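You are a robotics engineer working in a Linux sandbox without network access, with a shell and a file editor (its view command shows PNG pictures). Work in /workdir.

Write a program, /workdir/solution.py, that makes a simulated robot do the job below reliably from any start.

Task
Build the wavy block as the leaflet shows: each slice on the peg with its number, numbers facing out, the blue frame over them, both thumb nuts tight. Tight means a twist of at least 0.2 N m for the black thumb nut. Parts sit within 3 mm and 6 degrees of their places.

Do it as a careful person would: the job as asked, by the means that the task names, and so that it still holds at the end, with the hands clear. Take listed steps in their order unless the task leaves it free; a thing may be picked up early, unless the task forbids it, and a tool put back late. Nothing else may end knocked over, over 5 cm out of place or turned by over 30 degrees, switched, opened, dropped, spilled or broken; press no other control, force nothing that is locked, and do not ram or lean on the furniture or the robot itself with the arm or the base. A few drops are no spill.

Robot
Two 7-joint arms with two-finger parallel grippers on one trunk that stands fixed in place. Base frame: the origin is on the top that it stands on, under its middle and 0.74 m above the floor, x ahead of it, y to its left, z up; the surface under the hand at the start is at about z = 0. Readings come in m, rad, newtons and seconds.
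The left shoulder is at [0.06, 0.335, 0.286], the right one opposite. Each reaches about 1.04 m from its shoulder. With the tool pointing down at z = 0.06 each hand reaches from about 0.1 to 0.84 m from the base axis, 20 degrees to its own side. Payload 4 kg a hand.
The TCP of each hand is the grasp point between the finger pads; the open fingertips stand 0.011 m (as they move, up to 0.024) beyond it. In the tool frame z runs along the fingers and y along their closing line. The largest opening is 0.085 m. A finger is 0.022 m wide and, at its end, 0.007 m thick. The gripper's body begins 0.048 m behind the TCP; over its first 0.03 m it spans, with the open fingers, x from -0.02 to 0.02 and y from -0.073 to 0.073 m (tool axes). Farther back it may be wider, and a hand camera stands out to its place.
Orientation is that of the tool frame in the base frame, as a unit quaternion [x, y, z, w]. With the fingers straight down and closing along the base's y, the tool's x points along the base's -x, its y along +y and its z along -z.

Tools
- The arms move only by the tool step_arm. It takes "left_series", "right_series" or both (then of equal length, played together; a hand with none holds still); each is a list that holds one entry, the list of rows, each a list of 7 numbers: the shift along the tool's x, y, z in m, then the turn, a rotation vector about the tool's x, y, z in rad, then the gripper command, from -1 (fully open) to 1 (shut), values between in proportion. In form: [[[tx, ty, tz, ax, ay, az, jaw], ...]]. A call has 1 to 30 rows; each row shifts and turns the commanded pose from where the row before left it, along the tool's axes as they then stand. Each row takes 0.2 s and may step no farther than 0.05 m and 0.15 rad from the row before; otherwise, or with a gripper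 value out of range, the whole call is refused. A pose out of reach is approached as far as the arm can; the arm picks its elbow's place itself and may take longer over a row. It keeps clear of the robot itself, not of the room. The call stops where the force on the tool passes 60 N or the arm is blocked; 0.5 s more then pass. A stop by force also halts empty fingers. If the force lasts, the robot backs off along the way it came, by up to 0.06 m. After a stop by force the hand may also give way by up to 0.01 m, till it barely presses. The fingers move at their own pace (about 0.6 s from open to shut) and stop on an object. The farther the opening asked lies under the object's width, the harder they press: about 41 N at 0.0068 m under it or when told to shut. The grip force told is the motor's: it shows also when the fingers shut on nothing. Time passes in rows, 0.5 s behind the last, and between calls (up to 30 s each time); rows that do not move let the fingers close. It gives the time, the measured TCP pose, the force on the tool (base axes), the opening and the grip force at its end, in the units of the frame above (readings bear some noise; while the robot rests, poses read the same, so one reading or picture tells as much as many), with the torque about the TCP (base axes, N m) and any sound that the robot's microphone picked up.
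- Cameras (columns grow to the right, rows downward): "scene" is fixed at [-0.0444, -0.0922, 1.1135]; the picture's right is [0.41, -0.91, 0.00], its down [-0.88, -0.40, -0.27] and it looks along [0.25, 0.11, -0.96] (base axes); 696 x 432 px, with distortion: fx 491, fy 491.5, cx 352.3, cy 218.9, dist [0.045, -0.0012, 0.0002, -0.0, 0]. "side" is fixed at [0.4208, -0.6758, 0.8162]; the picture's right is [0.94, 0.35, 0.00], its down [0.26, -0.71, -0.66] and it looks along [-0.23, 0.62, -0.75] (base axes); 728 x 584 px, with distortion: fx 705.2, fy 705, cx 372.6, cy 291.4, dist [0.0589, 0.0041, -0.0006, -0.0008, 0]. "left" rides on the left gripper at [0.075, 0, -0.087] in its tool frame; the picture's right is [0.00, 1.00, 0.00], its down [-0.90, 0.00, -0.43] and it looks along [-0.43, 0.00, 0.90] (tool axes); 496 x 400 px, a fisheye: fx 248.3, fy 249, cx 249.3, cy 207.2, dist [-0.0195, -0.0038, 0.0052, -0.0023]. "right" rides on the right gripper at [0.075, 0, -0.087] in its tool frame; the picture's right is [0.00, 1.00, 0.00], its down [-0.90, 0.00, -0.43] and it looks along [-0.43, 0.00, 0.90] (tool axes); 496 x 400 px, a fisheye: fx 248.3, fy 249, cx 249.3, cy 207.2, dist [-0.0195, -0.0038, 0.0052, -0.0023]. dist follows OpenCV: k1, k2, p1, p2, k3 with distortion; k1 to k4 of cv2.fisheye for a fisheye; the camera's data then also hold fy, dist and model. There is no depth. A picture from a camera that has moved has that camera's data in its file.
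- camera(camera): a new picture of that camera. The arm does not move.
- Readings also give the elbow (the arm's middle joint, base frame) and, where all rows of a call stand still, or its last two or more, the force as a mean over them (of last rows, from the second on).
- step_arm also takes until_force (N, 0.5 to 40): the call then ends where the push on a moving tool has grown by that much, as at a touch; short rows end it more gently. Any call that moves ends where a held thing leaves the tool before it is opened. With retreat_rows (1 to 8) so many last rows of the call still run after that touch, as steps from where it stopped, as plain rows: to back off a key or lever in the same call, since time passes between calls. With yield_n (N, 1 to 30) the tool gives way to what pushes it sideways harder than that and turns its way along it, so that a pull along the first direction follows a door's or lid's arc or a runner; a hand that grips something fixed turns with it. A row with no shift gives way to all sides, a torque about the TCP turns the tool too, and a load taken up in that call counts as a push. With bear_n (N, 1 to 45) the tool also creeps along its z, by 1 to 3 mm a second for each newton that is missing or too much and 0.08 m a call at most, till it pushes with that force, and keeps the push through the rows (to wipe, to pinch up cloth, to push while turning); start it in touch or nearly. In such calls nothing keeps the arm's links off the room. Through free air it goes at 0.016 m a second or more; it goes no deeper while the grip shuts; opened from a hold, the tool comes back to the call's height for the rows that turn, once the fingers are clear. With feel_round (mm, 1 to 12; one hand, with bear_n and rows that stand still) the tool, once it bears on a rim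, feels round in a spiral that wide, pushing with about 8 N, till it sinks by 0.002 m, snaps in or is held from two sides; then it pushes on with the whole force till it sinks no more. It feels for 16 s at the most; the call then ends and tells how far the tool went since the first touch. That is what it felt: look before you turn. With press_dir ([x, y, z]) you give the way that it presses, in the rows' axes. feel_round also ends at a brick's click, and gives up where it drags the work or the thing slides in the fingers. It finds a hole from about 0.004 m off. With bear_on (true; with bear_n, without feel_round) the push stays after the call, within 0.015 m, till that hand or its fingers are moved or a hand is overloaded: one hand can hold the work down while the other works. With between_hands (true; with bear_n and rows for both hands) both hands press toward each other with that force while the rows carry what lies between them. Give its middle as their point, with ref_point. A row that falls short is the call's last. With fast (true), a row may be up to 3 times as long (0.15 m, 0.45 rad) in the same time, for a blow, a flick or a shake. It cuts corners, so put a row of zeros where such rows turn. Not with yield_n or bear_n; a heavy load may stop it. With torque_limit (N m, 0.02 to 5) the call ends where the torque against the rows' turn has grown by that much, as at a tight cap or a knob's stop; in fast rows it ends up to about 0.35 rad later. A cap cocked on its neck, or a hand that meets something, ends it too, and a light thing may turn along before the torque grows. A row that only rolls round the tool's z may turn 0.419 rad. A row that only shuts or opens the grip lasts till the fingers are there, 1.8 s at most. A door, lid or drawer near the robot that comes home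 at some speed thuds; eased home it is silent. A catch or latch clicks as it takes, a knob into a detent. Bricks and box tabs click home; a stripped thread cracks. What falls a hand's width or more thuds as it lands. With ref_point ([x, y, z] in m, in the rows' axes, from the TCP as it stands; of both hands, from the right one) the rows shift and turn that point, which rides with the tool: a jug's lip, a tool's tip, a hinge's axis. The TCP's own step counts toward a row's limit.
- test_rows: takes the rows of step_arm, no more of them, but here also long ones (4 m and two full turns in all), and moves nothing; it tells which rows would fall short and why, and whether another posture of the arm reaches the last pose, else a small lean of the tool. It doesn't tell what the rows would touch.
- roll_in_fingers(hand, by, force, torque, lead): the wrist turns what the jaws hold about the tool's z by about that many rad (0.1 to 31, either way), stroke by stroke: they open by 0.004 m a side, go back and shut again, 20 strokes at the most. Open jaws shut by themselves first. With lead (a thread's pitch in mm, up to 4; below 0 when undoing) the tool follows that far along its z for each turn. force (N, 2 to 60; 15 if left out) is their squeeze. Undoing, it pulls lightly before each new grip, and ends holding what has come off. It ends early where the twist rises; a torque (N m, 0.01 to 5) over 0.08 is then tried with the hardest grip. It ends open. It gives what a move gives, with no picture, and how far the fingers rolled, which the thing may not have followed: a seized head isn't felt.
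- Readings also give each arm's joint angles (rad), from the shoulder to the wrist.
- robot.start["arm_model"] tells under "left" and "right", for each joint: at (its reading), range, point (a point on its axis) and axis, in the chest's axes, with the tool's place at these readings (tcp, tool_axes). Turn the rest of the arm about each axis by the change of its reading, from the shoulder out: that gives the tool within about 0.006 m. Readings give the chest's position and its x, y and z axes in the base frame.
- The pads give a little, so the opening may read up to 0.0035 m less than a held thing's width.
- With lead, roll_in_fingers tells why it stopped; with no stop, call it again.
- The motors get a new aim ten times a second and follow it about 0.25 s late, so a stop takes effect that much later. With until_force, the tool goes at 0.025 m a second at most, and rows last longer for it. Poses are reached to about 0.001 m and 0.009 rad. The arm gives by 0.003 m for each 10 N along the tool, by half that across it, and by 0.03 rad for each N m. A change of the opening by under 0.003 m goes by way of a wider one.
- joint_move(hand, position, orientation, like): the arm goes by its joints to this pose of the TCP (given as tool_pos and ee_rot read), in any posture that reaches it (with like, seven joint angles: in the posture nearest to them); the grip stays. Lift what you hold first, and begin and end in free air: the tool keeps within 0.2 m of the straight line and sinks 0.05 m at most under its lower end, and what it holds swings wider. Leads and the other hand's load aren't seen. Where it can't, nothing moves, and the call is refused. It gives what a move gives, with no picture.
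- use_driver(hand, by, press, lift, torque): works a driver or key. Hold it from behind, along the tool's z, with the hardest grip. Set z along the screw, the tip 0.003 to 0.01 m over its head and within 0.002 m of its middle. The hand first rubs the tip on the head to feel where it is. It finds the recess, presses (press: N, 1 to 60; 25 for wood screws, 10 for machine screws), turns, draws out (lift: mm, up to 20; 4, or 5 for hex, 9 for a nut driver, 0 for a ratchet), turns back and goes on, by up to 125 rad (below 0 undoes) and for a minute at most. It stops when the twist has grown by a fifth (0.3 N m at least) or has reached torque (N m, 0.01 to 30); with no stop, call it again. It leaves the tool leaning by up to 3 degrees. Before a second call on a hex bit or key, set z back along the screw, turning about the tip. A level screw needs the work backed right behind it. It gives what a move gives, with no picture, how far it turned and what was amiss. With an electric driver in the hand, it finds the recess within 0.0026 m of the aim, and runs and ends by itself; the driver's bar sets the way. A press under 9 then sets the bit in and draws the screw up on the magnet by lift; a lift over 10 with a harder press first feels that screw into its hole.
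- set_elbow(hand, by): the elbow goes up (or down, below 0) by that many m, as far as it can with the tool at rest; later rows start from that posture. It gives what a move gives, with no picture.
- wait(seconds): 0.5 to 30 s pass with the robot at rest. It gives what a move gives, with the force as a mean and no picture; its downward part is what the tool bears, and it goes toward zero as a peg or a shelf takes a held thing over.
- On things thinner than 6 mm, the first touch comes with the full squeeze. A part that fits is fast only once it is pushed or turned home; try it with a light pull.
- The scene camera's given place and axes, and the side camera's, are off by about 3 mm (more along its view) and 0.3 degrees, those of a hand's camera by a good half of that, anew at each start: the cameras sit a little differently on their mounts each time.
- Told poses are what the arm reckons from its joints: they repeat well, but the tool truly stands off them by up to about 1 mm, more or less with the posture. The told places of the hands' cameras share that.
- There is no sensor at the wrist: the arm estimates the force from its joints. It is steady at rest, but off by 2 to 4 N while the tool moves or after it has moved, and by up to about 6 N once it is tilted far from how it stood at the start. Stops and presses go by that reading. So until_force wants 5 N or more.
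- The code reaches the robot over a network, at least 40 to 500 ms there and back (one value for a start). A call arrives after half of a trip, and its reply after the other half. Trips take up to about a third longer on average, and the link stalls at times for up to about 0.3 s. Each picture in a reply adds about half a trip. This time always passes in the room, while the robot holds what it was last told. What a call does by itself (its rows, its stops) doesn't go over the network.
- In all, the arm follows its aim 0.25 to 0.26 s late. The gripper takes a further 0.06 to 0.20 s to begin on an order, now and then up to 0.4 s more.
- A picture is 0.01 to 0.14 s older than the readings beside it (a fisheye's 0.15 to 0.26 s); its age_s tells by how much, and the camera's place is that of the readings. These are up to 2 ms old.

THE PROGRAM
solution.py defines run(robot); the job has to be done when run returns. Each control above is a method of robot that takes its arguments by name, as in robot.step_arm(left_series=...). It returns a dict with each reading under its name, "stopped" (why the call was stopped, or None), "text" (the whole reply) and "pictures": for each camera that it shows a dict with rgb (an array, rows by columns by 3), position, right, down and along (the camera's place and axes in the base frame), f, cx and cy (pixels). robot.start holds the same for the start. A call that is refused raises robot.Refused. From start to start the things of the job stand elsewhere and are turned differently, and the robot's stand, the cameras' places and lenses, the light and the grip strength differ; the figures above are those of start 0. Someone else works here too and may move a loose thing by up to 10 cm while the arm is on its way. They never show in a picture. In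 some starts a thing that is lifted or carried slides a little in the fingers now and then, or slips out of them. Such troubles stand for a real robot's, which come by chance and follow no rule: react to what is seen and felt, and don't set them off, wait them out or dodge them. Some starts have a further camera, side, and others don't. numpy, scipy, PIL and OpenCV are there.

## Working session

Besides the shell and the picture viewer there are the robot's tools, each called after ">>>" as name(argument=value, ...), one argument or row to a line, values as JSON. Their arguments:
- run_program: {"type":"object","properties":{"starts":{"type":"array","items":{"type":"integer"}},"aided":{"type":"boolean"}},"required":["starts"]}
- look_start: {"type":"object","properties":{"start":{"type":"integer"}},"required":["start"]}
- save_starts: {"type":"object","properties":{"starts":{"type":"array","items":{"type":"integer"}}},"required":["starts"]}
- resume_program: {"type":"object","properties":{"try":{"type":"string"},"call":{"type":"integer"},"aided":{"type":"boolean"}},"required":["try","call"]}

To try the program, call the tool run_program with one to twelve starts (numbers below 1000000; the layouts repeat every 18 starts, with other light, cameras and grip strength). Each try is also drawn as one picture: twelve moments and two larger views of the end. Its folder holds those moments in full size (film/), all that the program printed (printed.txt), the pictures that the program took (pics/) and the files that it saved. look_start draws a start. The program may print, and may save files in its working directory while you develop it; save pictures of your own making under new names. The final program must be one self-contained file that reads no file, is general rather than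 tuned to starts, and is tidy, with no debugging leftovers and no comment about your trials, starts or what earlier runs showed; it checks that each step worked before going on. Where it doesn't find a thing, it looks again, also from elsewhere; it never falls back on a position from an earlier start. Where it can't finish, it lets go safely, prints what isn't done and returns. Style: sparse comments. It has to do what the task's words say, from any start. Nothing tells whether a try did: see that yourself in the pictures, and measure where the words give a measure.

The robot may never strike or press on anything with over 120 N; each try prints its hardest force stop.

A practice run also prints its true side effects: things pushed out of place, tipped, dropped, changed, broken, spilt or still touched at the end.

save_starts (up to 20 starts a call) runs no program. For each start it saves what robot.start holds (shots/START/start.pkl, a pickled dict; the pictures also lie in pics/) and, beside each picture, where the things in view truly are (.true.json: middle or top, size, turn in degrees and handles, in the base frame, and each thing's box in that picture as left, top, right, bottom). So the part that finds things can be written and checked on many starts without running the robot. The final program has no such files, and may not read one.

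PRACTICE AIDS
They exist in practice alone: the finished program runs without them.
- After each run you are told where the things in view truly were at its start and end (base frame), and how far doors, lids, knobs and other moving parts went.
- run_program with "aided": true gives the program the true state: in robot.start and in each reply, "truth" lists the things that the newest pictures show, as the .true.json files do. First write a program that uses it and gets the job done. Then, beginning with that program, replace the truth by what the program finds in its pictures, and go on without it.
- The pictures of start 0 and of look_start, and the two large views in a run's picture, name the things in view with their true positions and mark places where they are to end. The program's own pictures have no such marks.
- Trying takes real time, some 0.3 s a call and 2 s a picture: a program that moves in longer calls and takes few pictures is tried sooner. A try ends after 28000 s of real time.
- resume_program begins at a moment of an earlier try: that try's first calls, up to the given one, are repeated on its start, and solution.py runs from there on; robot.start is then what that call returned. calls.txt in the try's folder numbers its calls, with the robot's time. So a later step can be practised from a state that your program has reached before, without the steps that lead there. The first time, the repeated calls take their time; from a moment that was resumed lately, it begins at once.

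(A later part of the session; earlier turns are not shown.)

```bash
cd /workdir; cat src/i_job.py; cat src/z_debug.py
```

```text
# ---------------------------------------------------------------- the job

IN_HAND = np.array([0.01, 0.003, 0.01, 0.05, 0.2, 0.05])
PLATE_PLAY = np.array([0.001, 0.001, 0.001, 0.004, 0.004, 0.004])
PEGS = {n: pose(X * (n - 4.5) * PITCH * MM) for n in SLICES}
FRAME_SEAT = pose(Z * FOOT * MM)
NUT_SEATS = [pose(np.array([side * STUD, 0, FOOT + FRAME_HEIGHT]) * MM) for side in (-1, 1)]
# Its bevelled edges make a slice look this much farther from the camera than it is.
BEVEL = pose((-0.0008, 0, -0.0006))
NUT_TORQUE, NUT_TIGHT, NUT_OPENING, NUT_STANDOFF = 0.34, 0.28, 0.034, 0.031
ATTEMPTS = 8


class Changed(Trouble):
    """The thing is not where, or not what, the plan took it for."""


class Job:
    def __init__(self, robot):
        self.scene = Scene()
        self.rig = Rig(robot, self.scene)
        self.planner = Planner(self.rig)
        self.plate_for = {}
        self.tight = set()

    @property
    def plate(self):
        return self.scene.of("plate")[0]

    def build(self):
        for camera in ("scene", *HANDS):
            self.scene.see(self.rig.read(camera, self.rig.state["pictures"][camera]))
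        self.search(lambda: self.scene.of("plate") and self.scene.of("leaflet"))
        if not self.scene.of("plate"):
            raise Hopeless("the base plate was not found")
        for hand in HANDS:
            self.persist(self.calibrate, hand)
        self.search(lambda: not self.scene.missing())
        for number in SLICES:
            self.persist(self.add_slice, number)
        self.persist(self.add_frame)
        for _ in NUT_SEATS:
            self.persist(self.add_nut)
        for hand in HANDS:
            self.rig.line(hand, raised(self.rig.aim[hand], max(0.22 - self.rig.tool(hand)[2, 3], 0)))

    def persist(self, step, *arguments):
        for attempt in range(ATTEMPTS):
            try:
                if attempt:
                    self.free_hands()
                while self.scene.fallen:
                    self.hunt(self.scene.fallen.pop())
                return step(*arguments)
            except Trouble as trouble:
                print(f"setback: {trouble}")
        raise Hopeless("too many setbacks")

    def undone(self):
        placed = [t.number or t.kind for t in self.scene.things if t.home is not None]
        left = [f"slice {n}" for n in SLICES if n not in placed] + ["the frame"] * ("frame" not in placed)
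        return left + ["a thumb nut"] * (len(NUT_SEATS) - len(self.tight))

    # Looking

    def look(self, camera, focus=None):
        picture = self.rig.picture(camera)
        self.scene.see(picture, focus)
        return picture

    def lookouts(self):
        """Tool poses from which the hands' cameras cover the table."""
        views = [(0.3, 0.0, 0.0), (0.3, 0.9, 0.0), (0.3, -0.8, 0.0), (0.35, 0.4, np.pi), (0.35, -0.5, np.pi),
                 (0.27, 1.7, 0.0), (0.4, -1.1, 0.6), (0.3, 0.5, 1.6), (0.3, -0.4, -1.6)]
        for (radius, bearing, camera), (hand, side) in itertools.product(views, zip(HANDS, (1, -1))):
            place = self.rig.arms[hand].shoulder * (1, 1, 0) + radius * turn(Z * side * bearing) @ X
            yield hand, tool_down(place + Z * 0.3, side * (bearing + camera))

    def survey(self, near=None):
        """Pictures from one place after another, the nearest first."""
        views = list(self.lookouts())
        if near is not None:
            hand = min(HANDS, key=lambda h: np.linalg.norm(self.rig.tool(h)[:3, 3] - near))
            views.sort(key=lambda view: np.linalg.norm(view[1][:3, 3] - near))
            views[:0] = [(hand, tool_down((*near[:2], 0.2), yaw_of(self.rig.tool(hand)) + yaw)) for yaw in steps(2)]
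        for hand, T in views:
            q, cost = self.rig.posture(hand, [T], (WIDEST,))
            if cost < np.inf and self.rig.try_to_go(hand, q):
                yield self.rig.picture(hand)
                yield self.rig.picture("scene")

    def search(self, found, near=None):
        if not found():
            for picture in self.survey(near):
                self.scene.see(picture)
                if found():
                    return

    def circle(self, place):
        """Close pictures of a place from up to three sides."""
        options = {hand: [] for hand in HANDS}
        for hand, yaw, (height, back) in itertools.product(HANDS, steps(9), ((0.15, 0.02), (0.2, 0.08))):
            q, cost = self.rig.posture(hand, [tool_down((*place[:2], height), yaw) @ pose(X * back)], (WIDEST,))
            options[hand] += [(cost + 8 * back, yaw, q)] * bool(cost < np.inf)
        hand = max(HANDS, key=lambda h: sum(np.exp(-option[0]) for option in options[h]))
        pictures, sides = [], []
        for _, yaw, q in sorted(options[hand], key=lambda option: option[0]):
            if len(sides) < 3 and all(abs(wrap(yaw - side)) > 1.3 for side in sides) and self.rig.try_to_go(hand, q):
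                pictures.append(self.rig.picture(hand))
                sides.append(yaw)
        return pictures

    def hunt(self, kind):
        """Looks for a thing that may have fallen or been knocked over, and closely at whatever could be it."""
        scene, near = self.scene, self.scene.last_seen
        absent = [n for n in SLICES if all(t.number != n for t in scene.of("slice"))] or list(SLICES)
        hunt = Hunt(scene, kind, {"slice": [SLICES[n] for n in absent], "frame": [FRAME], "nut": [NUT]}[kind])
        clues, checked = [], []
        for count, picture in enumerate(self.survey(near)):
            scene.review(picture)
            clues += hunt.clues(picture)
            for merit, place in sorted(clues, key=lambda clue: -clue[0]):
                if merit > 0.78 - 0.02 * count and all(np.linalg.norm(place - other) > 0.03 for other in checked):
                    checked.append(place)
                    thing = hunt.locate(self.circle(place), place)
                    if thing:
                        thing.votes[[n - 1 for n in SLICES if SLICES[n] is thing.shape]] = 0.05
                        scene.things.append(thing)
                        return self.look("scene")

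    def find(self, kind, number=None):
        def candidates():
            return [t for t in self.scene.of(kind) if t.loose and t.number == number]

        if not candidates():
            self.look("scene")
            self.search(candidates, self.scene.last_seen)
        for _ in range(2):
            if not candidates():
                self.hunt(kind)
        if not candidates():
            raise Hopeless(f"{kind} {number} was not found" if number else f"no {kind} was found")
        return min(candidates(), key=lambda t: (t.astray, t.blur))

    def calibrate(self, hand):
        """Measures the plate, and the camera's seat on the hand, from four sides."""
        rig, plate, postures = self.rig, self.plate, []
        for yaw in steps(4):
            options = [plate.T @ pose((shift, 0, 0.12)) @ flat(0, 0, yaw) @ tool_down(-0.02 * X, 0) for shift in (0, 0.04, -0.04)]
            options = [rig.posture(hand, [T], (WIDEST,)) for T in options]
            postures += [q for q, cost in options if cost < np.inf][:1]
        if len(postures) < 3:
            raise Trouble(f"the {hand} hand cannot reach over the plate")
        postures.sort(key=lambda q: q[6], reverse=bool(rig.joints(hand)[6] > 0))
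        rig.make_room(hand, postures)
        pictures = []
        for q in postures:
            rig.travel(hand, q)
            pictures.append(rig.picture(hand) if pictures else self.look(hand))
        T, mount, support = fit_mount(plate.T, pictures, self.scene.others(plate))
        if support < 0.7:
            raise Trouble(f"the {hand} camera does not see the plate clearly")
        plate.T, plate.blur, self.plate_for[hand], rig.mount[hand] = T, 0.0, T, mount
        self.look("scene")

    def adopt(self, hand):
        """The arms disagree a little on where things are; takes this one's word."""
        self.plate.T = self.plate_for[hand]
        for thing in self.scene.things:
            if thing.home is not None:
                thing.T = self.plate.T @ thing.home

    def plate_in(self, picture):
        T, support, _ = fit(PLATE, self.plate.T, [picture], PLATE_PLAY, (3, 2, 1.5), self.scene.others(self.plate))
        return T if support > 0.45 else self.plate.T

    # Taking and letting go

    def fetch(self, thing, plan):
        rig, hand, hold = self.rig, plan.hand, plan.grasp
        self.adopt(hand)
        planned, number = thing.T, thing.number
        rig.go(hand, plan.pick, hold.opening)
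        self.look(hand, thing)
        shift, angle = gap(planned, thing.T)
        if thing not in self.scene.things or thing.number != number or shift > 0.02 or angle > 0.25:
            raise Changed(f"the {thing.kind} is not as it seemed")
        if self.planner.reach(hand, thing, thing.T, hold)[1] == np.inf:
            raise Changed(f"no room for the hand at the {thing.kind}")
        fingers = hand_balls(hold.opening)
        lowest = (apply(thing.T @ hold.pose, fingers[:, :3])[:, 2] - fingers[:, 3]).min()
        top = apply(thing.T, box_rim(thing.shape.hull))[..., 2].max()
        for height in (min(top + 0.008 - lowest, 0.06), 0):
            if not rig.line(hand, over(thing.T @ hold.pose, height), **({} if height else {"until_force": 10})):
                raise Trouble(f"the fingers met something over the {thing.kind}")
            planned, picture = thing.T, rig.picture(hand)
            self.scene.follow(thing, picture, True)
            shift, angle = gap(planned, thing.T)
            if thing not in self.scene.things or shift > 0.004 or angle > 0.08 + 0.2 * thing.astray:
                raise Changed(f"the {thing.kind} has moved")
        rig.grip(hand, 0)
        if abs(rig.width(hand) - hold.width) > 0.003:
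            rig.grip(hand, hold.opening)
            raise Trouble(f"the fingers did not close on the {thing.kind} as they should")
        how = {"until_force": 15} if thing.astray else {}
        thing.hand, thing.grip, thing.hold = hand, inv(hold.pose), hold
        if not rig.line(hand, over(rig.aim[hand], HOVER), **how):
            raise Trouble(f"the {thing.kind} is caught on something")

    def measure_grip(self, thing, picture):
        """Finds where the thing sits in the fingers, in case it has slid."""
        tool, best = picture.tool, (None, -1.0)
        slides = [(0, 0, 0)] + sorted(itertools.product((0, -0.005, 0.005), (0, 0.005, 0.01), (0, -0.17, 0.17)),
                                      key=lambda slide: np.count_nonzero(slide))[1:]
        for x, z, angle in slides:
            T, support, _ = fit(thing.shape, tool @ twist([x, 0, z, 0, angle, 0]) @ thing.grip, [picture], IN_HAND,
                                others=self.scene.others(thing, self.plate), axes=tool[:3, :3])
            best = max(best, (T, support), key=lambda result: result[1])
            if best[1] > 0.7:
                break
        if best[1] < 0.45:
            return False
        thing.T, thing.grip = best[0], inv(tool) @ best[0]
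        return True

    def release(self, thing, T):
        rig, hand = self.rig, thing.hand
        thing.hand, thing.T, thing.blur = None, T, 0.001
        rig.grip(hand, min(thing.hold.opening, thing.hold.width + 0.014))
        rig.line(hand, raised(rig.aim[hand], HOVER))

    def set_down(self, thing, spot, place):
        rig, hand = self.rig, thing.hand
        rig.go(hand, place)
        picture = self.look(hand)
        if rig.room_distance(apply(spot, thing.shape.balls[:, :3]), floor=-1).min() < 0.018:
            raise Changed("the free spot is taken")
        if thing.kind != "nut":
            self.measure_grip(thing, picture)
        rig.line(hand, raised(spot, 0.015) @ inv(thing.grip))
        if thing.kind != "nut":
            self.measure_grip(thing, rig.picture(hand))
        rig.line(hand, raised(spot, 0.008) @ inv(thing.grip))
        rig.line(hand, raised(rig.aim[hand], -0.012), step=0.003, until_force=6)
        self.release(thing, spot)

    def free_hands(self):
        """Lifts the hands clear and sets down what they hold."""
        rig = self.rig
        for hand in HANDS:
            thing, rise = rig.held(hand), 0.13 - rig.tool(hand)[2, 3]
            rig.aim[hand] = rig.tool(hand)
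            if rise > 0.02 and not rig.line(hand, over(rig.aim[hand], rise), step=0.02, until_force=15) and thing:
                self.release(thing, rig.tool(hand) @ thing.grip)
            elif thing:
                hold = thing.hold._replace(pose=inv(thing.grip))
                spot, place = self.planner.setting_down(hand, thing, hold)
                if spot is None:
                    raise Trouble(f"no free spot for the {thing.kind}")
                self.set_down(thing, spot, place)

    def bring(self, kind, number, homes):
        """Gets the thing into a hand and over its home on the plate."""
        for _ in range(ATTEMPTS):
            thing = self.find(kind, number)
            plan = self.planner.plan(thing, homes)
            home = inv(self.plate.T) @ plan.goal
            try:
                self.fetch(thing, plan)
            except Changed as change:
                print(f"planning anew: {change}")
                self.planner.failures[thing, plan.hand, plan.grasp.name] += 0.1
                self.free_hands()
                if thing.astray and thing not in self.scene.things:
                    self.hunt(kind)
                else:
                    self.look(plan.hand)
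                continue
            except Trouble:
                self.planner.failures[thing, plan.hand, plan.grasp.name] += 1
                raise
            if plan.final:
                self.rig.go(plan.hand, plan.place)
                return thing, home
            self.set_down(thing, plan.goal, plan.place)
        raise Trouble(f"the {kind} could not be picked up")

    # Fitting

    def sight(self, thing, home):
        """The thing's home as the hand's camera sees it, and the commanded tool pose in the thing's frame."""
        picture = self.rig.picture(thing.hand)
        if not self.measure_grip(thing, picture):
            raise Trouble(f"the {thing.kind} cannot be made out in the fingers")
        shift, angle = gap(inv(thing.grip), thing.hold.pose)
        if angle > 0.4 or shift > 0.015:
            raise Trouble(f"the {thing.kind} has slid too far in the fingers")
        goal = self.plate_in(picture) @ home @ (BEVEL if thing.kind == "slice" else np.eye(4))
        return goal, inv(thing.T) @ self.rig.aim[thing.hand]

    def line_up(self, thing, home, height):
        for _ in range(3):
            goal, tool = self.sight(thing, home)
            error = untwist(inv(goal @ pose(Z * height)) @ thing.T)
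            self.rig.line(thing.hand, goal @ pose(Z * height) @ tool)
            if np.linalg.norm(error[:2]) < 0.0012 and np.linalg.norm(error[3:]) < 0.02:
                break

    def press_home(self, thing, home, height):
        """Lowers the lined-up thing from the given height and tells whether it has come to sit on its home."""
        rig, hand = self.rig, thing.hand
        level = rig.tool(hand)[2, 3] - height
        rig.line(hand, raised(rig.aim[hand], -height - 0.003), step=0.003, until_force=9)
        if rig.tool(hand)[2, 3] > level + 0.002:
            rig.feel(hand)
        goal, _ = self.sight(thing, home)
        error = untwist(inv(goal) @ thing.T)
        return np.abs(error[:3]).max() < 0.002 and np.linalg.norm(error[3:]) < 0.06

    def seat(self, thing, home, height):
        for _ in range(4):
            self.line_up(thing, home, height)
            if self.press_home(thing, home, height):
                break
            rise = height - (inv(self.plate.T @ home) @ thing.T)[2, 3]
            self.rig.line(thing.hand, raised(self.rig.aim[thing.hand], max(rise, 0.002)))
        else:
            raise Trouble(f"the {thing.kind} does not go onto its place")
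        hand = thing.hand
        self.release(thing, self.plate.T @ home)
        picture = self.rig.picture(hand)
        goal = self.plate_in(picture) @ home
        T, support, _ = fit(thing.shape, goal, [picture], ANYHOW, others=self.scene.others(thing, self.plate))
        shift, angle = gap(goal, T)
        if support < 0.4 or shift > 0.003 or angle > 0.08:
            thing.T = T
            raise Trouble(f"the {thing.kind} did not stay on its place")
        thing.home = home

    def add_slice(self, number):
        thing, home = self.bring("slice", number, [PEGS[number]])
        goal, tool = self.sight(thing, home)
        self.rig.line(thing.hand, goal @ pose((0.004, 0, 0.08)) @ tool)
        self.rig.line(thing.hand, goal @ pose((0.003, 0, 0.013)) @ tool, until_force=10)
        self.seat(thing, home, 0.011)

    def add_frame(self):
        thing, home = self.bring("frame", None, [FRAME_SEAT])
        self.line_up(thing, home, 0.067)
        if not self.rig.line(thing.hand, raised(self.rig.aim[thing.hand], -0.041), until_force=9):
            raise Trouble("the frame does not pass over the slices")
        self.seat(thing, home, 0.026)

    # The nuts

    def measure_nut(self, nut, picture):
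        shift, contrast = find_hole(picture, picture.tool @ nut.grip, (0.007, 0.007))
        if contrast < 0.1:
            raise Trouble("the nut cannot be made out in the fingers")
        nut.grip = nut.grip @ pose(shift)
        nut.T = picture.tool @ nut.grip

    def start_nut(self, nut, home):
        """Sets the nut on its stud, turns it and tells whether the thread holds against a light pull."""
        rig, hand = self.rig, nut.hand
        tip = home @ pose(Z * (STUD_TOP - FOOT - FRAME_HEIGHT) * MM)
        rig.line(hand, self.plate.T @ tip @ pose(Z * 0.022) @ inv(nut.grip))
        for height in (0.012, 0.005):
            picture = rig.picture(hand)
            self.measure_nut(nut, picture)
            over = self.plate_in(picture) @ tip @ pose(Z * height) @ inv(nut.T) @ rig.aim[hand]
            if not rig.line(hand, over, step=0.005, until_force=8):
                raise Trouble("the nut meets something over the stud")
        rig.line(hand, raised(rig.aim[hand], -0.011), step=0.002, until_force=6)
        rig.twirl(hand, nut.grip[:3, 3])
        level = rig.tool(hand)[2, 3]
        rig.line(hand, raised(rig.aim[hand], 0.007), step=0.001, until_force=7)
        return rig.tool(hand)[2, 3] < level + 0.003

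    def tighten(self, nut, hand):
        rig, seat = self.rig, self.plate.T @ nut.home
        rig.grip(hand, NUT_OPENING)
        for squeeze in (20, 20, 20, 40, 60, 60, 60):
            rig.line(hand, tool_down(apply(seat, Z * NUT_STANDOFF), yaw_of(rig.tool(hand))), step=0.005, until_force=10)
            if rig.roll(hand, NUT_TORQUE, squeeze) >= NUT_TIGHT:
                break
        else:
            raise Trouble("the nut does not get tight")
        if self.nut_height(nut, rig.picture(hand)) > 0.0025:
            raise Trouble("the nut jams above the frame")
        self.tight.add(nut)
        rig.line(hand, raised(rig.aim[hand], HOVER))

    def nut_height(self, nut, picture):
        """How far the nut on a stud stands above the frame."""
        seat, heights = self.plate_in(picture) @ nut.home, np.arange(-0.002, 0.011, 0.0005)
        return heights[np.argmax([find_hole(picture, raised(seat, h), (0.0003, 0.0003))[1] for h in heights])]

    def add_nut(self):
        started = [t for t in self.scene.of("nut") if t.home is not None]
        nut = next((t for t in started if t not in self.tight), None)
        if nut is None:
            nut, home = self.bring("nut", None, [s for s in NUT_SEATS if all(gap(t.home, s)[0] > 0.01 for t in started)])
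            hand = nut.hand
            if not self.start_nut(nut, home):
                raise Trouble("the nut's thread did not catch")
            nut.hand, nut.home, nut.T = None, home, self.plate.T @ home
        else:
            placings = {hand: self.planner.placing(hand, nut, [nut.home]) for hand in HANDS}
            hand = min(HANDS, key=lambda h: placings[h][0])
            self.adopt(hand)
            self.rig.go(hand, placings[hand][1], NUT_OPENING)
        self.tighten(nut, hand)


def run(robot):
    job = Job(robot)
    for part in (job.build, job.free_hands):
        try:
            part()
        except (Trouble, Hopeless) as trouble:
            print(f"giving up: {trouble}")
    print("not done: " + ", ".join(job.undone()) if job.undone() else "the block is built")
import pickle, time, traceback
np.set_printoptions(precision=4, suppress=True, linewidth=220)
_read, _call = Rig.read, Rig.call
import builtins
def print(*a):
    with open('log.txt', 'a') as f: builtins.print(*a, file=f)
    if str(a[0]).startswith(('setback', 'planning', 'giving', 'not done', 'the block', 'the hands', 'Traceback', 'EXP')): builtins.print(*(str(x)[-400:] for x in a))
_n = [0, 0]
def _mm(T):
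    v = untwist(T); return f'[{v[0]*1e3:.1f} {v[1]*1e3:.1f} {v[2]*1e3:.1f} | {np.degrees(v[3]):.1f} {np.degrees(v[4]):.1f} {np.degrees(v[5]):.1f}]'
def _things(sc):
    return [dict(kind=t.kind, number=t.number, T=t.T, hand=t.hand, grip=t.grip, home=t.home, blur=t.blur, votes=t.votes.copy(), hold=t.hold and tuple(t.hold),
                 shape=next((n for n in SLICES if SLICES[n] is t.shape), None)) for t in sc.things]
def _dread(self, camera, data):
    p = _read(self, camera, data)
    _n[0] += 1
    pickle.dump(dict(data=data, balls=p.balls, hand=p.hand, T=p.T, state={k: v for k, v in self.state.items() if k not in ('pictures',)}, aim=self.aim, mount=self.mount, opening=self.opening,
                     things=_things(self.scene), table=self.scene.table, bare=self.scene.bare, fallen=self.scene.fallen, call=_n[1], plate_for=_job[0].plate_for if _job else {}), open(f'p{_n[0]:03d}.pkl', 'wb'))
    print(f'   picture p{_n[0]:03d} {camera} (#{_n[1]}) cpu={time.process_time():.0f}')
    return p
def _dcall(self, control, **a):
    _n[1] += 1
    robot = self.robot
    class Spy:
        Refused = robot.Refused
        def __getattr__(_, name):
            def f(**a):
                try: r = getattr(robot, name)(**a)
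                except robot.Refused as e:
                    print(f'   REFUSED {name} {e}'); _n[1] -= 1; raise
                h = a.get('hand') or ('left' if 'left_series' in a else 'right')
                if control != 'camera':
                    extra = {k: v for k, v in a.items() if not k.endswith('series') and k not in ('hand', 'position', 'orientation', 'like', 'ref_point')}
                    known = ('stopped', 'text', 'time_s', 'truth', 'pictures', 'chest position', 'chest axes')
                    more = {k: v for k, v in r.items() if k not in known and not k.startswith(('left_', 'right_')) and 'joints allow' not in k}
                    print(f"   #{_n[1]} {r.get('time_s')} {control} {h} {extra or ''} p={r.get(h + '_tool_pos')} F={r.get(h + '_ft_force')} w={r.get(h + '_gripper_width')} q7={r.get(h + '_joint angles')[6]}",
                          (r['stopped'] or '').replace('the force on the tool changed by as much as was asked; the commanded pose now lies on the row', 'TOUCH')[:260], {k: v for k, v in more.items() if not k.startswith('stopped')} or '')
                return r
            return f
    self.robot = Spy()
    try: return _call(self, control, **a)
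    finally: self.robot = robot
Rig.read, Rig.call = _dread, _dcall
_job = []
def _wrap(cls, name, before=None, after=None):
    f = getattr(cls, name)
    def g(self, *a, **k):
        c = before(self, *a, **k) if before else None
        r = f(self, *a, **k)
        if after: after(self, r, c, *a, **k)
        return r
    setattr(cls, name, g)
def _desc(t): return f'{t.kind}{t.number or ""}({t.T[0,3]:.3f},{t.T[1,3]:.3f},{np.degrees(yaw_of(t.T)):.0f}{"" if upright(t.T) or t.kind == "leaflet" else " LYING"})'
_wrap(Job, '__init__', after=lambda s, r, c, *a: _job.append(s))
def _seen(s, r, c, *a, **k):
    new = [_desc(t) for t in s.things if t not in c]; gone = [_desc(t) for t in c if t not in s.things]
    if new or gone: print('     see: new', new, 'gone', gone, 'missing', s.missing())
_wrap(Hunt, 'clues', after=lambda s, r, c, p: print('     clues', [(round(float(m), 2), p[:2].round(3).tolist()) for m, p in sorted(r, key=lambda c: -c[0])[:6]]))
_wrap(Hunt, 'locate', after=lambda s, r, c, ps, p: print('LOCATED', p, r and (_desc(r), r.middle, 'tilt', np.degrees(np.arccos(r.T[2, 2])).round())))
_wrap(Scene, 'review', lambda s, *a, **k: list(s.things), _seen)
_wrap(Scene, 'see', lambda s, *a, **k: list(s.things), _seen)
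def _followed(s, r, c, t, p, focus):
    if focus: print(f'     follow {_desc(t)} moved {_mm(inv(c) @ t.T)} there={t in s.things}' + (f' doubt={s.doubt(t):.2f}' if t.kind == 'slice' else ''), 'support %.2f' % _last[0])
_wrap(Scene, 'follow', lambda s, t, *a: t.T, _followed)
_wrap(Planner, 'plan', after=lambda s, p, c, t, h: print(f'PLAN {_desc(t)} {p.hand} {np.array(p.grasp.name)} final={p.final} goal={p.goal[:2,3]} q={p.pick} -> {p.place}'))
_fit, _last = fit, [0, 0]
def fit(*a, **k):
    r = _fit(*a, **k); _last[0] = r[1]; _last[1] += 1; return r
_wrap(Job, 'measure_grip', lambda s, t, p: (t.grip, _last[1]), lambda s, r, c, t, p: print(f'     grip {r} off nominal {_mm(t.hold.pose @ t.grip)} support {_last[0]:.2f} fits {_last[1] - c[1]}'))
_wrap(Job, 'plate_in', after=lambda s, r, c, p: print(f'     plate {_mm(inv(s.plate.T) @ r)} support {_last[0]:.2f}'))
_wrap(Job, 'sight', after=lambda s, r, c, t, h: print(f'     error {_mm(inv(r[0]) @ t.T)}'))
_wrap(Job, 'seat', after=lambda s, r, c, t, *a: print(f'SEATED {_desc(t)} support {_last[0]:.2f}'))
_wrap(Job, 'calibrate', after=lambda s, r, c, h: print(f'CALIBRATED {h} plate {_mm(s.plate.T)} mount {_mm(s.rig.mount[h])}'))
_find_hole = find_hole
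def find_hole(*a):
    r = _find_hole(*a)
    if a[2][0] > 0.001: print(f'     hole {r[0] * 1000} contrast {r[1]:.2f}')
    return r
_wrap(Job, 'nut_height', after=lambda s, r, c, *a: print(f'NUT HEIGHT {r * 1000:.1f}'))
def _swung(s, r, c, h, q):
    if np.abs(s.joints(h) - q).max() > 0.25: print('     OTHER POSTURE', q, s.joints(h))
_wrap(Rig, 'swing', after=_swung)
_run = run
def run(robot):
    try: _run(robot)
    except Exception:
        print(traceback.format_exc()); raise
```

```bash
cd /workdir; cat dev.py; echo ------; cat t18.py; echo ------; cat t21.py; echo -----; cat drops.py; echo ----; cat exp4.py; echo ----; cat t30.py
```

```text
import pickle,glob,json,sys,os,time
for f in sorted(glob.glob('/workdir/src/[a-y]_*.py')): exec(compile(open(f).read(),f,'exec'))
from mont import mont,nat
np.set_printoptions(precision=4,suppress=True,linewidth=170)
def virt(v,target,half,n=300,up=Z):
    a=unit(np.array(target)-v.eye); d=np.linalg.norm(np.array(target)-v.eye)
    r=unit(np.cross(a,up)); dn=np.cross(a,r); g=np.linspace(-half,half,n)
    P=np.array(target)+g[None,:,None]*r+g[:,None,None]*dn
    uv=v.project(P).astype(np.float32)
    im=cv2.remap(v.rgb,uv[...,0],uv[...,1],cv2.INTER_CUBIC)[:,:,::-1]
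    def proj(Q):
        Q=np.asarray(Q,float)-v.eye; Q=Q*d/(Q@a)[...,None]
        return (np.stack([Q@r,Q@dn],-1)+half)/(2*half)*(n-1)
    return np.ascontiguousarray((255*(im/255.)**0.8).astype(np.uint8)),proj
def truth(st):
    T={}
    for p in glob.glob(f'/workdir/shots/{st}/pics/*.true.json'):
        for t in json.load(open(p))['things']: T[(t['name'],tuple(t['centre']))]=t
    return list(T.values())
def loadp(f):
    r=pickle.load(open(f,'rb')); p=Picture(r['data'],r['balls'],r['hand']); p.T=r['T']; p.rec=r; p.name=f.split('/')[-1][:-4]
    return p
def run_dir(n): return glob.glob(f'/workdir/runs/{int(n):03d}_*')[0]
def pics(n,*ks): 
    fs=sorted(glob.glob(run_dir(n)+'/p*.pkl')) if not ks else [run_dir(n)+f'/p{k:03d}.pkl' for k in ks]
    return [loadp(f) for f in fs]
def overlay(v,items,target=None,half=0.05,n=400,reach=2,up=Z):
    if target is not None: im,proj=virt(v,target,half,n,up)
    else:
        S=n/v.width; im=cv2.resize((255*(v.rgb[:,:,::-1]/255.)**0.7).astype(np.uint8),None,fx=S,fy=S,interpolation=cv2.INTER_CUBIC); proj=lambda Q:(v.project(Q)+.5)*S-.5
    for shape,T in items:
        e=v.edges(shape,T,reach,[o for o in items if o[1] is not T])
        if not len(e.index): continue
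        for u,f,o in zip(proj(apply(T,e.points)),e.found,e.offset):
            cv2.circle(im,tuple(np.int32(np.round(u))),1,(0,255,0) if f>0.3 and abs(o)<0.7 else (0,0,255),-1)
    return im
SH={'plate':PLATE,'leaflet':LEAFLET,'frame':FRAME,'nut':NUT}
def things_of(rec):
    out=[]
    for d in rec['things']:
        t=Thing(d['kind'],SLICES[d['shape']] if d['kind']=='slice' else SH[d['kind']],d['T'])
        t.number,t.hand,t.grip,t.home,t.blur,t.votes=d['number'],d['hand'],d['grip'],d['home'],d['blur'],d['votes']
        t.hold=d['hold'] and Grasp(*(*d['hold'],np.eye(4))[:6]); out.append(t)
    return out
def P(run,st,k):
    p=loadp(f'/workdir/runs/{int(run):03d}_start{st}/p{k:03d}.pkl'); p.things=things_of(p.rec); p.held=next((t for t in p.things if t.hand),None); return p
def ov(p,n=640,kinds=('slice','frame','nut','plate')):
    return overlay(p,[(t.shape,t.T) for t in p.things if t.kind in kinds],n=n)
def mm(T):
    v=untwist(T); return f'[{v[0]*1e3:.1f} {v[1]*1e3:.1f} {v[2]*1e3:.1f} | {np.degrees(v[3]):.1f} {np.degrees(v[4]):.1f} {np.degrees(v[5]):.1f}]'
------
from t13 import *
def report(sc,st):
    tr=truth(st); sl=tr_things(st); out=[]
    for t in sc.things:
        if t.kind=='slice':
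            n=min(sl,key=lambda n:gap(sl[n],t.T)[0]); d,a=gap(sl[n],t.T)
            if d>.012 or a>.1 or n!=t.number: out.append(f'slice{t.number}(true {n}) d={d*1000:.0f} a={a:.2f} doubt={sc.doubt(t):.2f} blur={t.blur*1000:.1f} at {t.T[:2,3].round(3)}')
        elif t.kind in('nut','frame'):
            d=min(np.linalg.norm(np.array(u['centre'][:2])-t.T[:2,3]) for u in tr if t.kind in u['name'])
            if d>.012: out.append(f'{t.kind} d={d*1000:.0f} at {t.T[:2,3].round(3)}')
        elif t.kind=='spool' and t.T[0,3]<.45: out.append(f'spool at {t.T[:2,3]}')
    f=lambda k:[(round(t.T[0,3],3),round(t.T[1,3],3),round(np.degrees(yaw_of(t.T)))) for t in sc.of(k)]
    return str({k:len(sc.of(k)) for k in SOUGHT})+str(f('plate')+f('leaflet')).replace('np.float64','')+''.join('\n      '+o for o in out)
if __name__=='__main__':
  for st in (map(int,sys.argv[1:]) if sys.argv[1:] else range(18)):
    sc=Scene(); rig=Rig(R(st),sc); ts=[]
    for cam in ('scene','left','right'):
        t=time.time(); sc.see(rig.read(cam,rig.state['pictures'][cam])); ts.append(round(time.time()-t,1))
    print(st,ts,report(sc,st))
------
from t13 import *
def true_scene(st):
    sc=Scene(); rig=Rig(R(st),sc)
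    for cam in ('scene','left','right'):
        p=rig.read(cam,rig.state['pictures'][cam]); sc.measure_table(p)
        for k in FIXED:
            if not sc.of(k): sc.discover(k,SOUGHT[k],p)
    P=sc.of('plate')[0]
    if np.sin(yaw_of(P.T))>0: P.T=P.T@HALF_TURN
    for n,T in tr_things(st).items():
        t=Thing('slice',SLICES[n],T); t.number=n; sc.things.append(t)
    for u in truth(st):
        if 'nut' in u['name']: sc.things.append(Thing('nut',NUT,flat(*u['centre'][:2],0)))
        if 'frame' in u['name']: sc.things.append(Thing('frame',FRAME,flat(*u['centre'][:2],np.radians(u['yaw']))))
    sc.bare=ndimage.binary_closing(sc.bare,iterations=3)
    return sc,rig
if __name__=='__main__':
  for st in (map(int,sys.argv[1:]) if sys.argv[1:] else range(18)):
    sc,rig=true_scene(st); pl=Planner(rig); P=sc.of('plate')[0].T; out=[]
    jobs=[(next(t for t in sc.things if t.number==n),[pose(((n-4.5)*PITCH*MM,0,0))]) for n in SLICES]+[(sc.of('frame')[0],[pose(Z*.008)])]+[(t,[pose((s*STUD*MM,0,.0216))]) for t,s in zip(sorted(sc.of('nut'),key=lambda t:-t.T[1,3]),(-1,1))]
    t0=time.time()
    for t,homes in jobs:
        s=f'{t.kind[0]}{t.number or ""}:'
        for k in range(3):
            try: p=pl.plan(t,homes)
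            except Trouble as e: s+='FAIL'; t.T=P@homes[0]; t.home=homes[0]; break
            s+=p.hand[0]+('' if p.final else f'[{p.grasp.name[0]},{np.degrees(p.grasp.name[2]):.0f}]')
            t.T=p.goal
            if p.final: t.home=homes[0]; break
        out.append(s)
    print(st,round(time.time()-t0),' '.join(out),flush=True)
-----
from dev import *
import re
D=[(0,'nut',40,(0.015,0.275,0.013),90,0),(0,'slice',48,(0.136,0.027,0.009),90,3),(0,'nut',56,(0.255,-0.087,0.02),0,0),(0,'slice',64,(0.391,0.017,0.023),90,4),(0,'slice',72,(0.215,0.046,0.018),78,5),
(2,'nut',37,(0.255,0.182,0.02),0,0),(2,'slice',45,(0.245,0.069,0.041),0,3),(2,'nut',53,(0.578,-0.17,0.008),180,0),(2,'slice',61,(0.093,-0.028,0.009),90,4),(2,'slice',69,(0.121,-0.01,0.053),0,5),(2,'frame',77,(0.298,0.119,0.024),8,0),
(3,'slice',50,(0.08,0.011,0.009),90,3),(3,'nut',58,(0.332,-0.149,0.008),180,0),(3,'slice',66,(0.075,-0.064,0.015),110,4),(3,'slice',74,(0.132,0.172,0.035),0,5),(3,'frame',82,(0.216,0.048,0.017),8,0),
(6,'slice',40,(0.357,-0.012,0.02),100,3),(6,'nut',48,(0.319,-0.071,0.02),0,0),(6,'slice',56,(0.316,-0.166,0.046),0,4),(6,'slice',64,(0.146,-0.107,0.009),90,5),(6,'frame',72,(0.231,-0.035,0.023),7,0),
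(7,'nut',44,(-0.015,0.183,0.008),0,0),(7,'slice',52,(0.417,0.18,0.017),91,3),(7,'slice',62,(0.189,0.122,0.014),97,4),(7,'frame',75,(0.316,0.209,0.047),45,0),
(11,'nut',42,(0.233,0.181,0.008),180,0),(11,'slice',50,(0.079,-0.075,0.009),90,3),(11,'nut',58,(0.264,-0.166,0.02),0,0),(11,'slice',63,(0.179,-0.232,0.009),90,4),(11,'slice',71,(0.162,0.044,0.009),90,5),(11,'frame',79,(0.233,-0.14,0.019),0,0)]
def views(d):
    ps=[P(12,d[0],d[2])]
    while ps[0].hand: ps.insert(0,P(12,d[0],int(ps[0].name[1:])-1))
    return [P(12,d[0],int(ps[0].name[1:])-1)]+ps
if __name__=='__main__':
    ims=[];lab=[]
    for d in D:
        if d[1]=='nut':
            v=views(d)
            for p in (v[0],v[1],v[-1]):
                ims.append(virt(p,d[3],0.04,200)[0]); lab.append(f'{d[0]} {p.name} t{d[4]}')
    mont(ims,6,'v/a.png',1,lab)
    ims=[];lab=[]
    for d in D:
        if d[1]=='slice':
            v=views(d); p=v[-1]
            ims.append(virt(p,d[3],0.08,220)[0]); lab.append(f'{d[0]} {p.name} t{d[4]}')
    mont(ims,6,'v/b.png',1,lab)
----
def _drop(job, thing, target, speed):
    rig = job.rig
    plan = job.planner.plan(thing, {'slice': [PEGS[thing.number or 1]], 'frame': [FRAME_SEAT], 'nut': NUT_SEATS}[thing.kind])
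    job.fetch(thing, plan)
    hand = plan.hand
    rnd = job.rnd
    tool = rig.aim[hand].copy()
    now = tool @ thing.grip
    q = None
    for _ in range(40):
        d = turn(Z * rnd.uniform(0, 6.28)) @ X
        T = flat(target[0] - 0.05 * d[0], target[1] - 0.05 * d[1], rnd.uniform(0, 6.28), 0.1) @ inv(thing.grip)
        q, c = rig.posture(hand, [T, pose(0.1 * d) @ T], (0.06,))
        if q is not None and abs(q[6]) < 2.3: break
    rig.go(hand, q)
    step = speed * 0.2
    n = int(round(0.05 / step))
    local = rig.aim[hand][:3, :3].T @ d * step
    w = rnd.uniform(-0.06, 0.06)
    rows = [[*(turn(Z * w * i).T @ local).tolist(), 0, 0, w, 1.0 if i < n - 1 else 1 - 2 * min(thing.hold.width + 0.02, WIDEST) / WIDEST] for i in range(2 * n)]
    job.scene.things.remove(thing)
    rig.call('step_arm', **{hand + '_series': [rows]})
    rig.aim[hand] = rig.tool(hand); rig.opening[hand] = rig.width(hand)
    rig.line(hand, raised(rig.aim[hand], 0.06)); rig.grip(hand, WIDEST)
    return hand

def _views(job, hand, name, target):
    rig = job.rig
    p = rig.picture(hand)
    rig.picture('scene')
    known = [t.middle for t in job.scene.things]
    tr = [t for t in rig.state['truth'] if name in t['name'] and min(np.linalg.norm(np.array(t['centre'][:2]) - k[:2]) for k in known + job.dropped) > 0.008] if isinstance(rig.state['truth'], list) else []
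    c = np.array(min(tr, key=lambda t: np.linalg.norm(np.array(t['centre'][:2]) - target[:2]))['centre']) if tr else np.array([*target[:2], 0.02])
    base = yaw_of(rig.tool(hand)); n = 0
    for yaw in (0, 2.1, -2.1, 1, -1, 3.1):
        T = tool_down((c[0], c[1], 0.15), base + yaw) @ pose(X * 0.02)
        q, cost = rig.posture(hand, [T], (WIDEST,))
        if q is None: continue
        try: rig.go(hand, q)
        except Trouble: continue
        rig.picture(hand); n += 1
        tr = [t for t in rig.state['truth'] if name in t['name']]
        if n == 3: break
    t = min(tr, key=lambda t: np.linalg.norm(np.array(t['centre'][:2]) - c[:2])) if tr else None
    job.dropped.append(c)
    print('EXP', name, 'last picture', _n[0], 'target', target[:2], t and {k: t[k] for k in ('centre', 'yaw', 'tilt', 'foot_top_z')})

def run(robot):
    job = Job(robot); job.dropped = []
    job.rnd = np.random.default_rng(int(abs(robot.start['left_tool_pos'][0]) * 1e6))
    for camera in ("scene", *HANDS):
        job.scene.see(job.rig.read(camera, job.rig.state["pictures"][camera]))
    job.search(lambda: job.scene.of("plate") and job.scene.of("leaflet"))
    for hand in HANDS: job.persist(job.calibrate, hand)
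    job.search(lambda: not job.scene.missing())
    for n in (1, 2): job.persist(job.add_slice, n)
    job.scene.see = lambda *a, **k: None
    def see(p, focus=None):
        if focus: job.scene.follow(focus, p, True)
    job.scene.see = see
    u = job.rnd.uniform
    side = job.rnd.choice([-1, 1])
    for kind, number, local in [('nut', None, (-0.12, side * u(0.02, 0.04))), ('slice', 3, (u(-0.03, 0.02), u(-0.05, 0.05))), ('nut', None, (0.125, u(-0.04, 0.04))),
                                ('slice', 4, (u(0.07, 0.13), u(-0.07, 0.07))), ('slice', 5, (u(-0.1, 0.1), -0.12)), ('frame', None, (u(-0.1, 0.1), u(-0.05, 0.05)))]:
        try:
            thing = [t for t in job.scene.of(kind) if t.loose and t.number == number][0]
            target = apply(job.plate.T, (*local, 0))
            hand = _drop(job, thing, target, u(0.05, 0.13))
            _views(job, hand, {'nut': 'nut', 'slice': 'slice', 'frame': 'frame'}[kind], target)
        except Exception as e:
            print('EXP skipped', kind, repr(e)); 
            job.free_hands()
----
from drops import *
ims=[];lab=[]
sel=sys.argv[1:] 
for d in D:
    if sel and d[1] not in sel and str(d[0])+'_'+str(d[2]) not in sel: continue
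    v=views(d); sc=Scene(); sc.things=v[-1].things; sc.table=v[-1].rec['table']; sc.bare=v[-1].rec['bare']
    h=Hunt(sc,d[1],[SLICES[d[5]] if d[5] else SH[d[1]]])
    t0=time.time(); out=''
    for p in v[:3]:
        cl=h.clues(p)
        out+=' |'+' '.join(('*' if np.linalg.norm(c[:2]-d[3][:2])<0.04 else '')+f'{s:.2f}' for s,c in sorted(cl,key=lambda c:-c[0]))
    t1=time.time()
    close=v[2:] if len(v)>3 else [p for p in v if p.hand]
    r=h.locate(close,np.array(d[3])+(0.01,-0.01,0))
    if r:
        r=(0,*r.dbg,r.shape,r.T); T=r[4]; e=(apply(T,r[3].middle)-d[3])*1000
        print(d[0],d[2],d[1],f'n={len(close)} edges {r[1]:.2f} outline {r[2]:.2f} err {e.round(0)} tilt {np.degrees(np.arccos(T[2,2])):.0f}/{d[4]} t={t1-t0:.0f},{time.time()-t1:.0f}',out)
        ims.append(overlay(close[-1],[(r[3],T)],d[3],{'nut':0.03,'slice':0.06,'frame':0.14}[d[1]],220)); lab.append(f'{d[0]} {d[2]}')
    else: print(d[:3],'NONE',out)
mont(ims,6,'v/a.png',1,lab)
```

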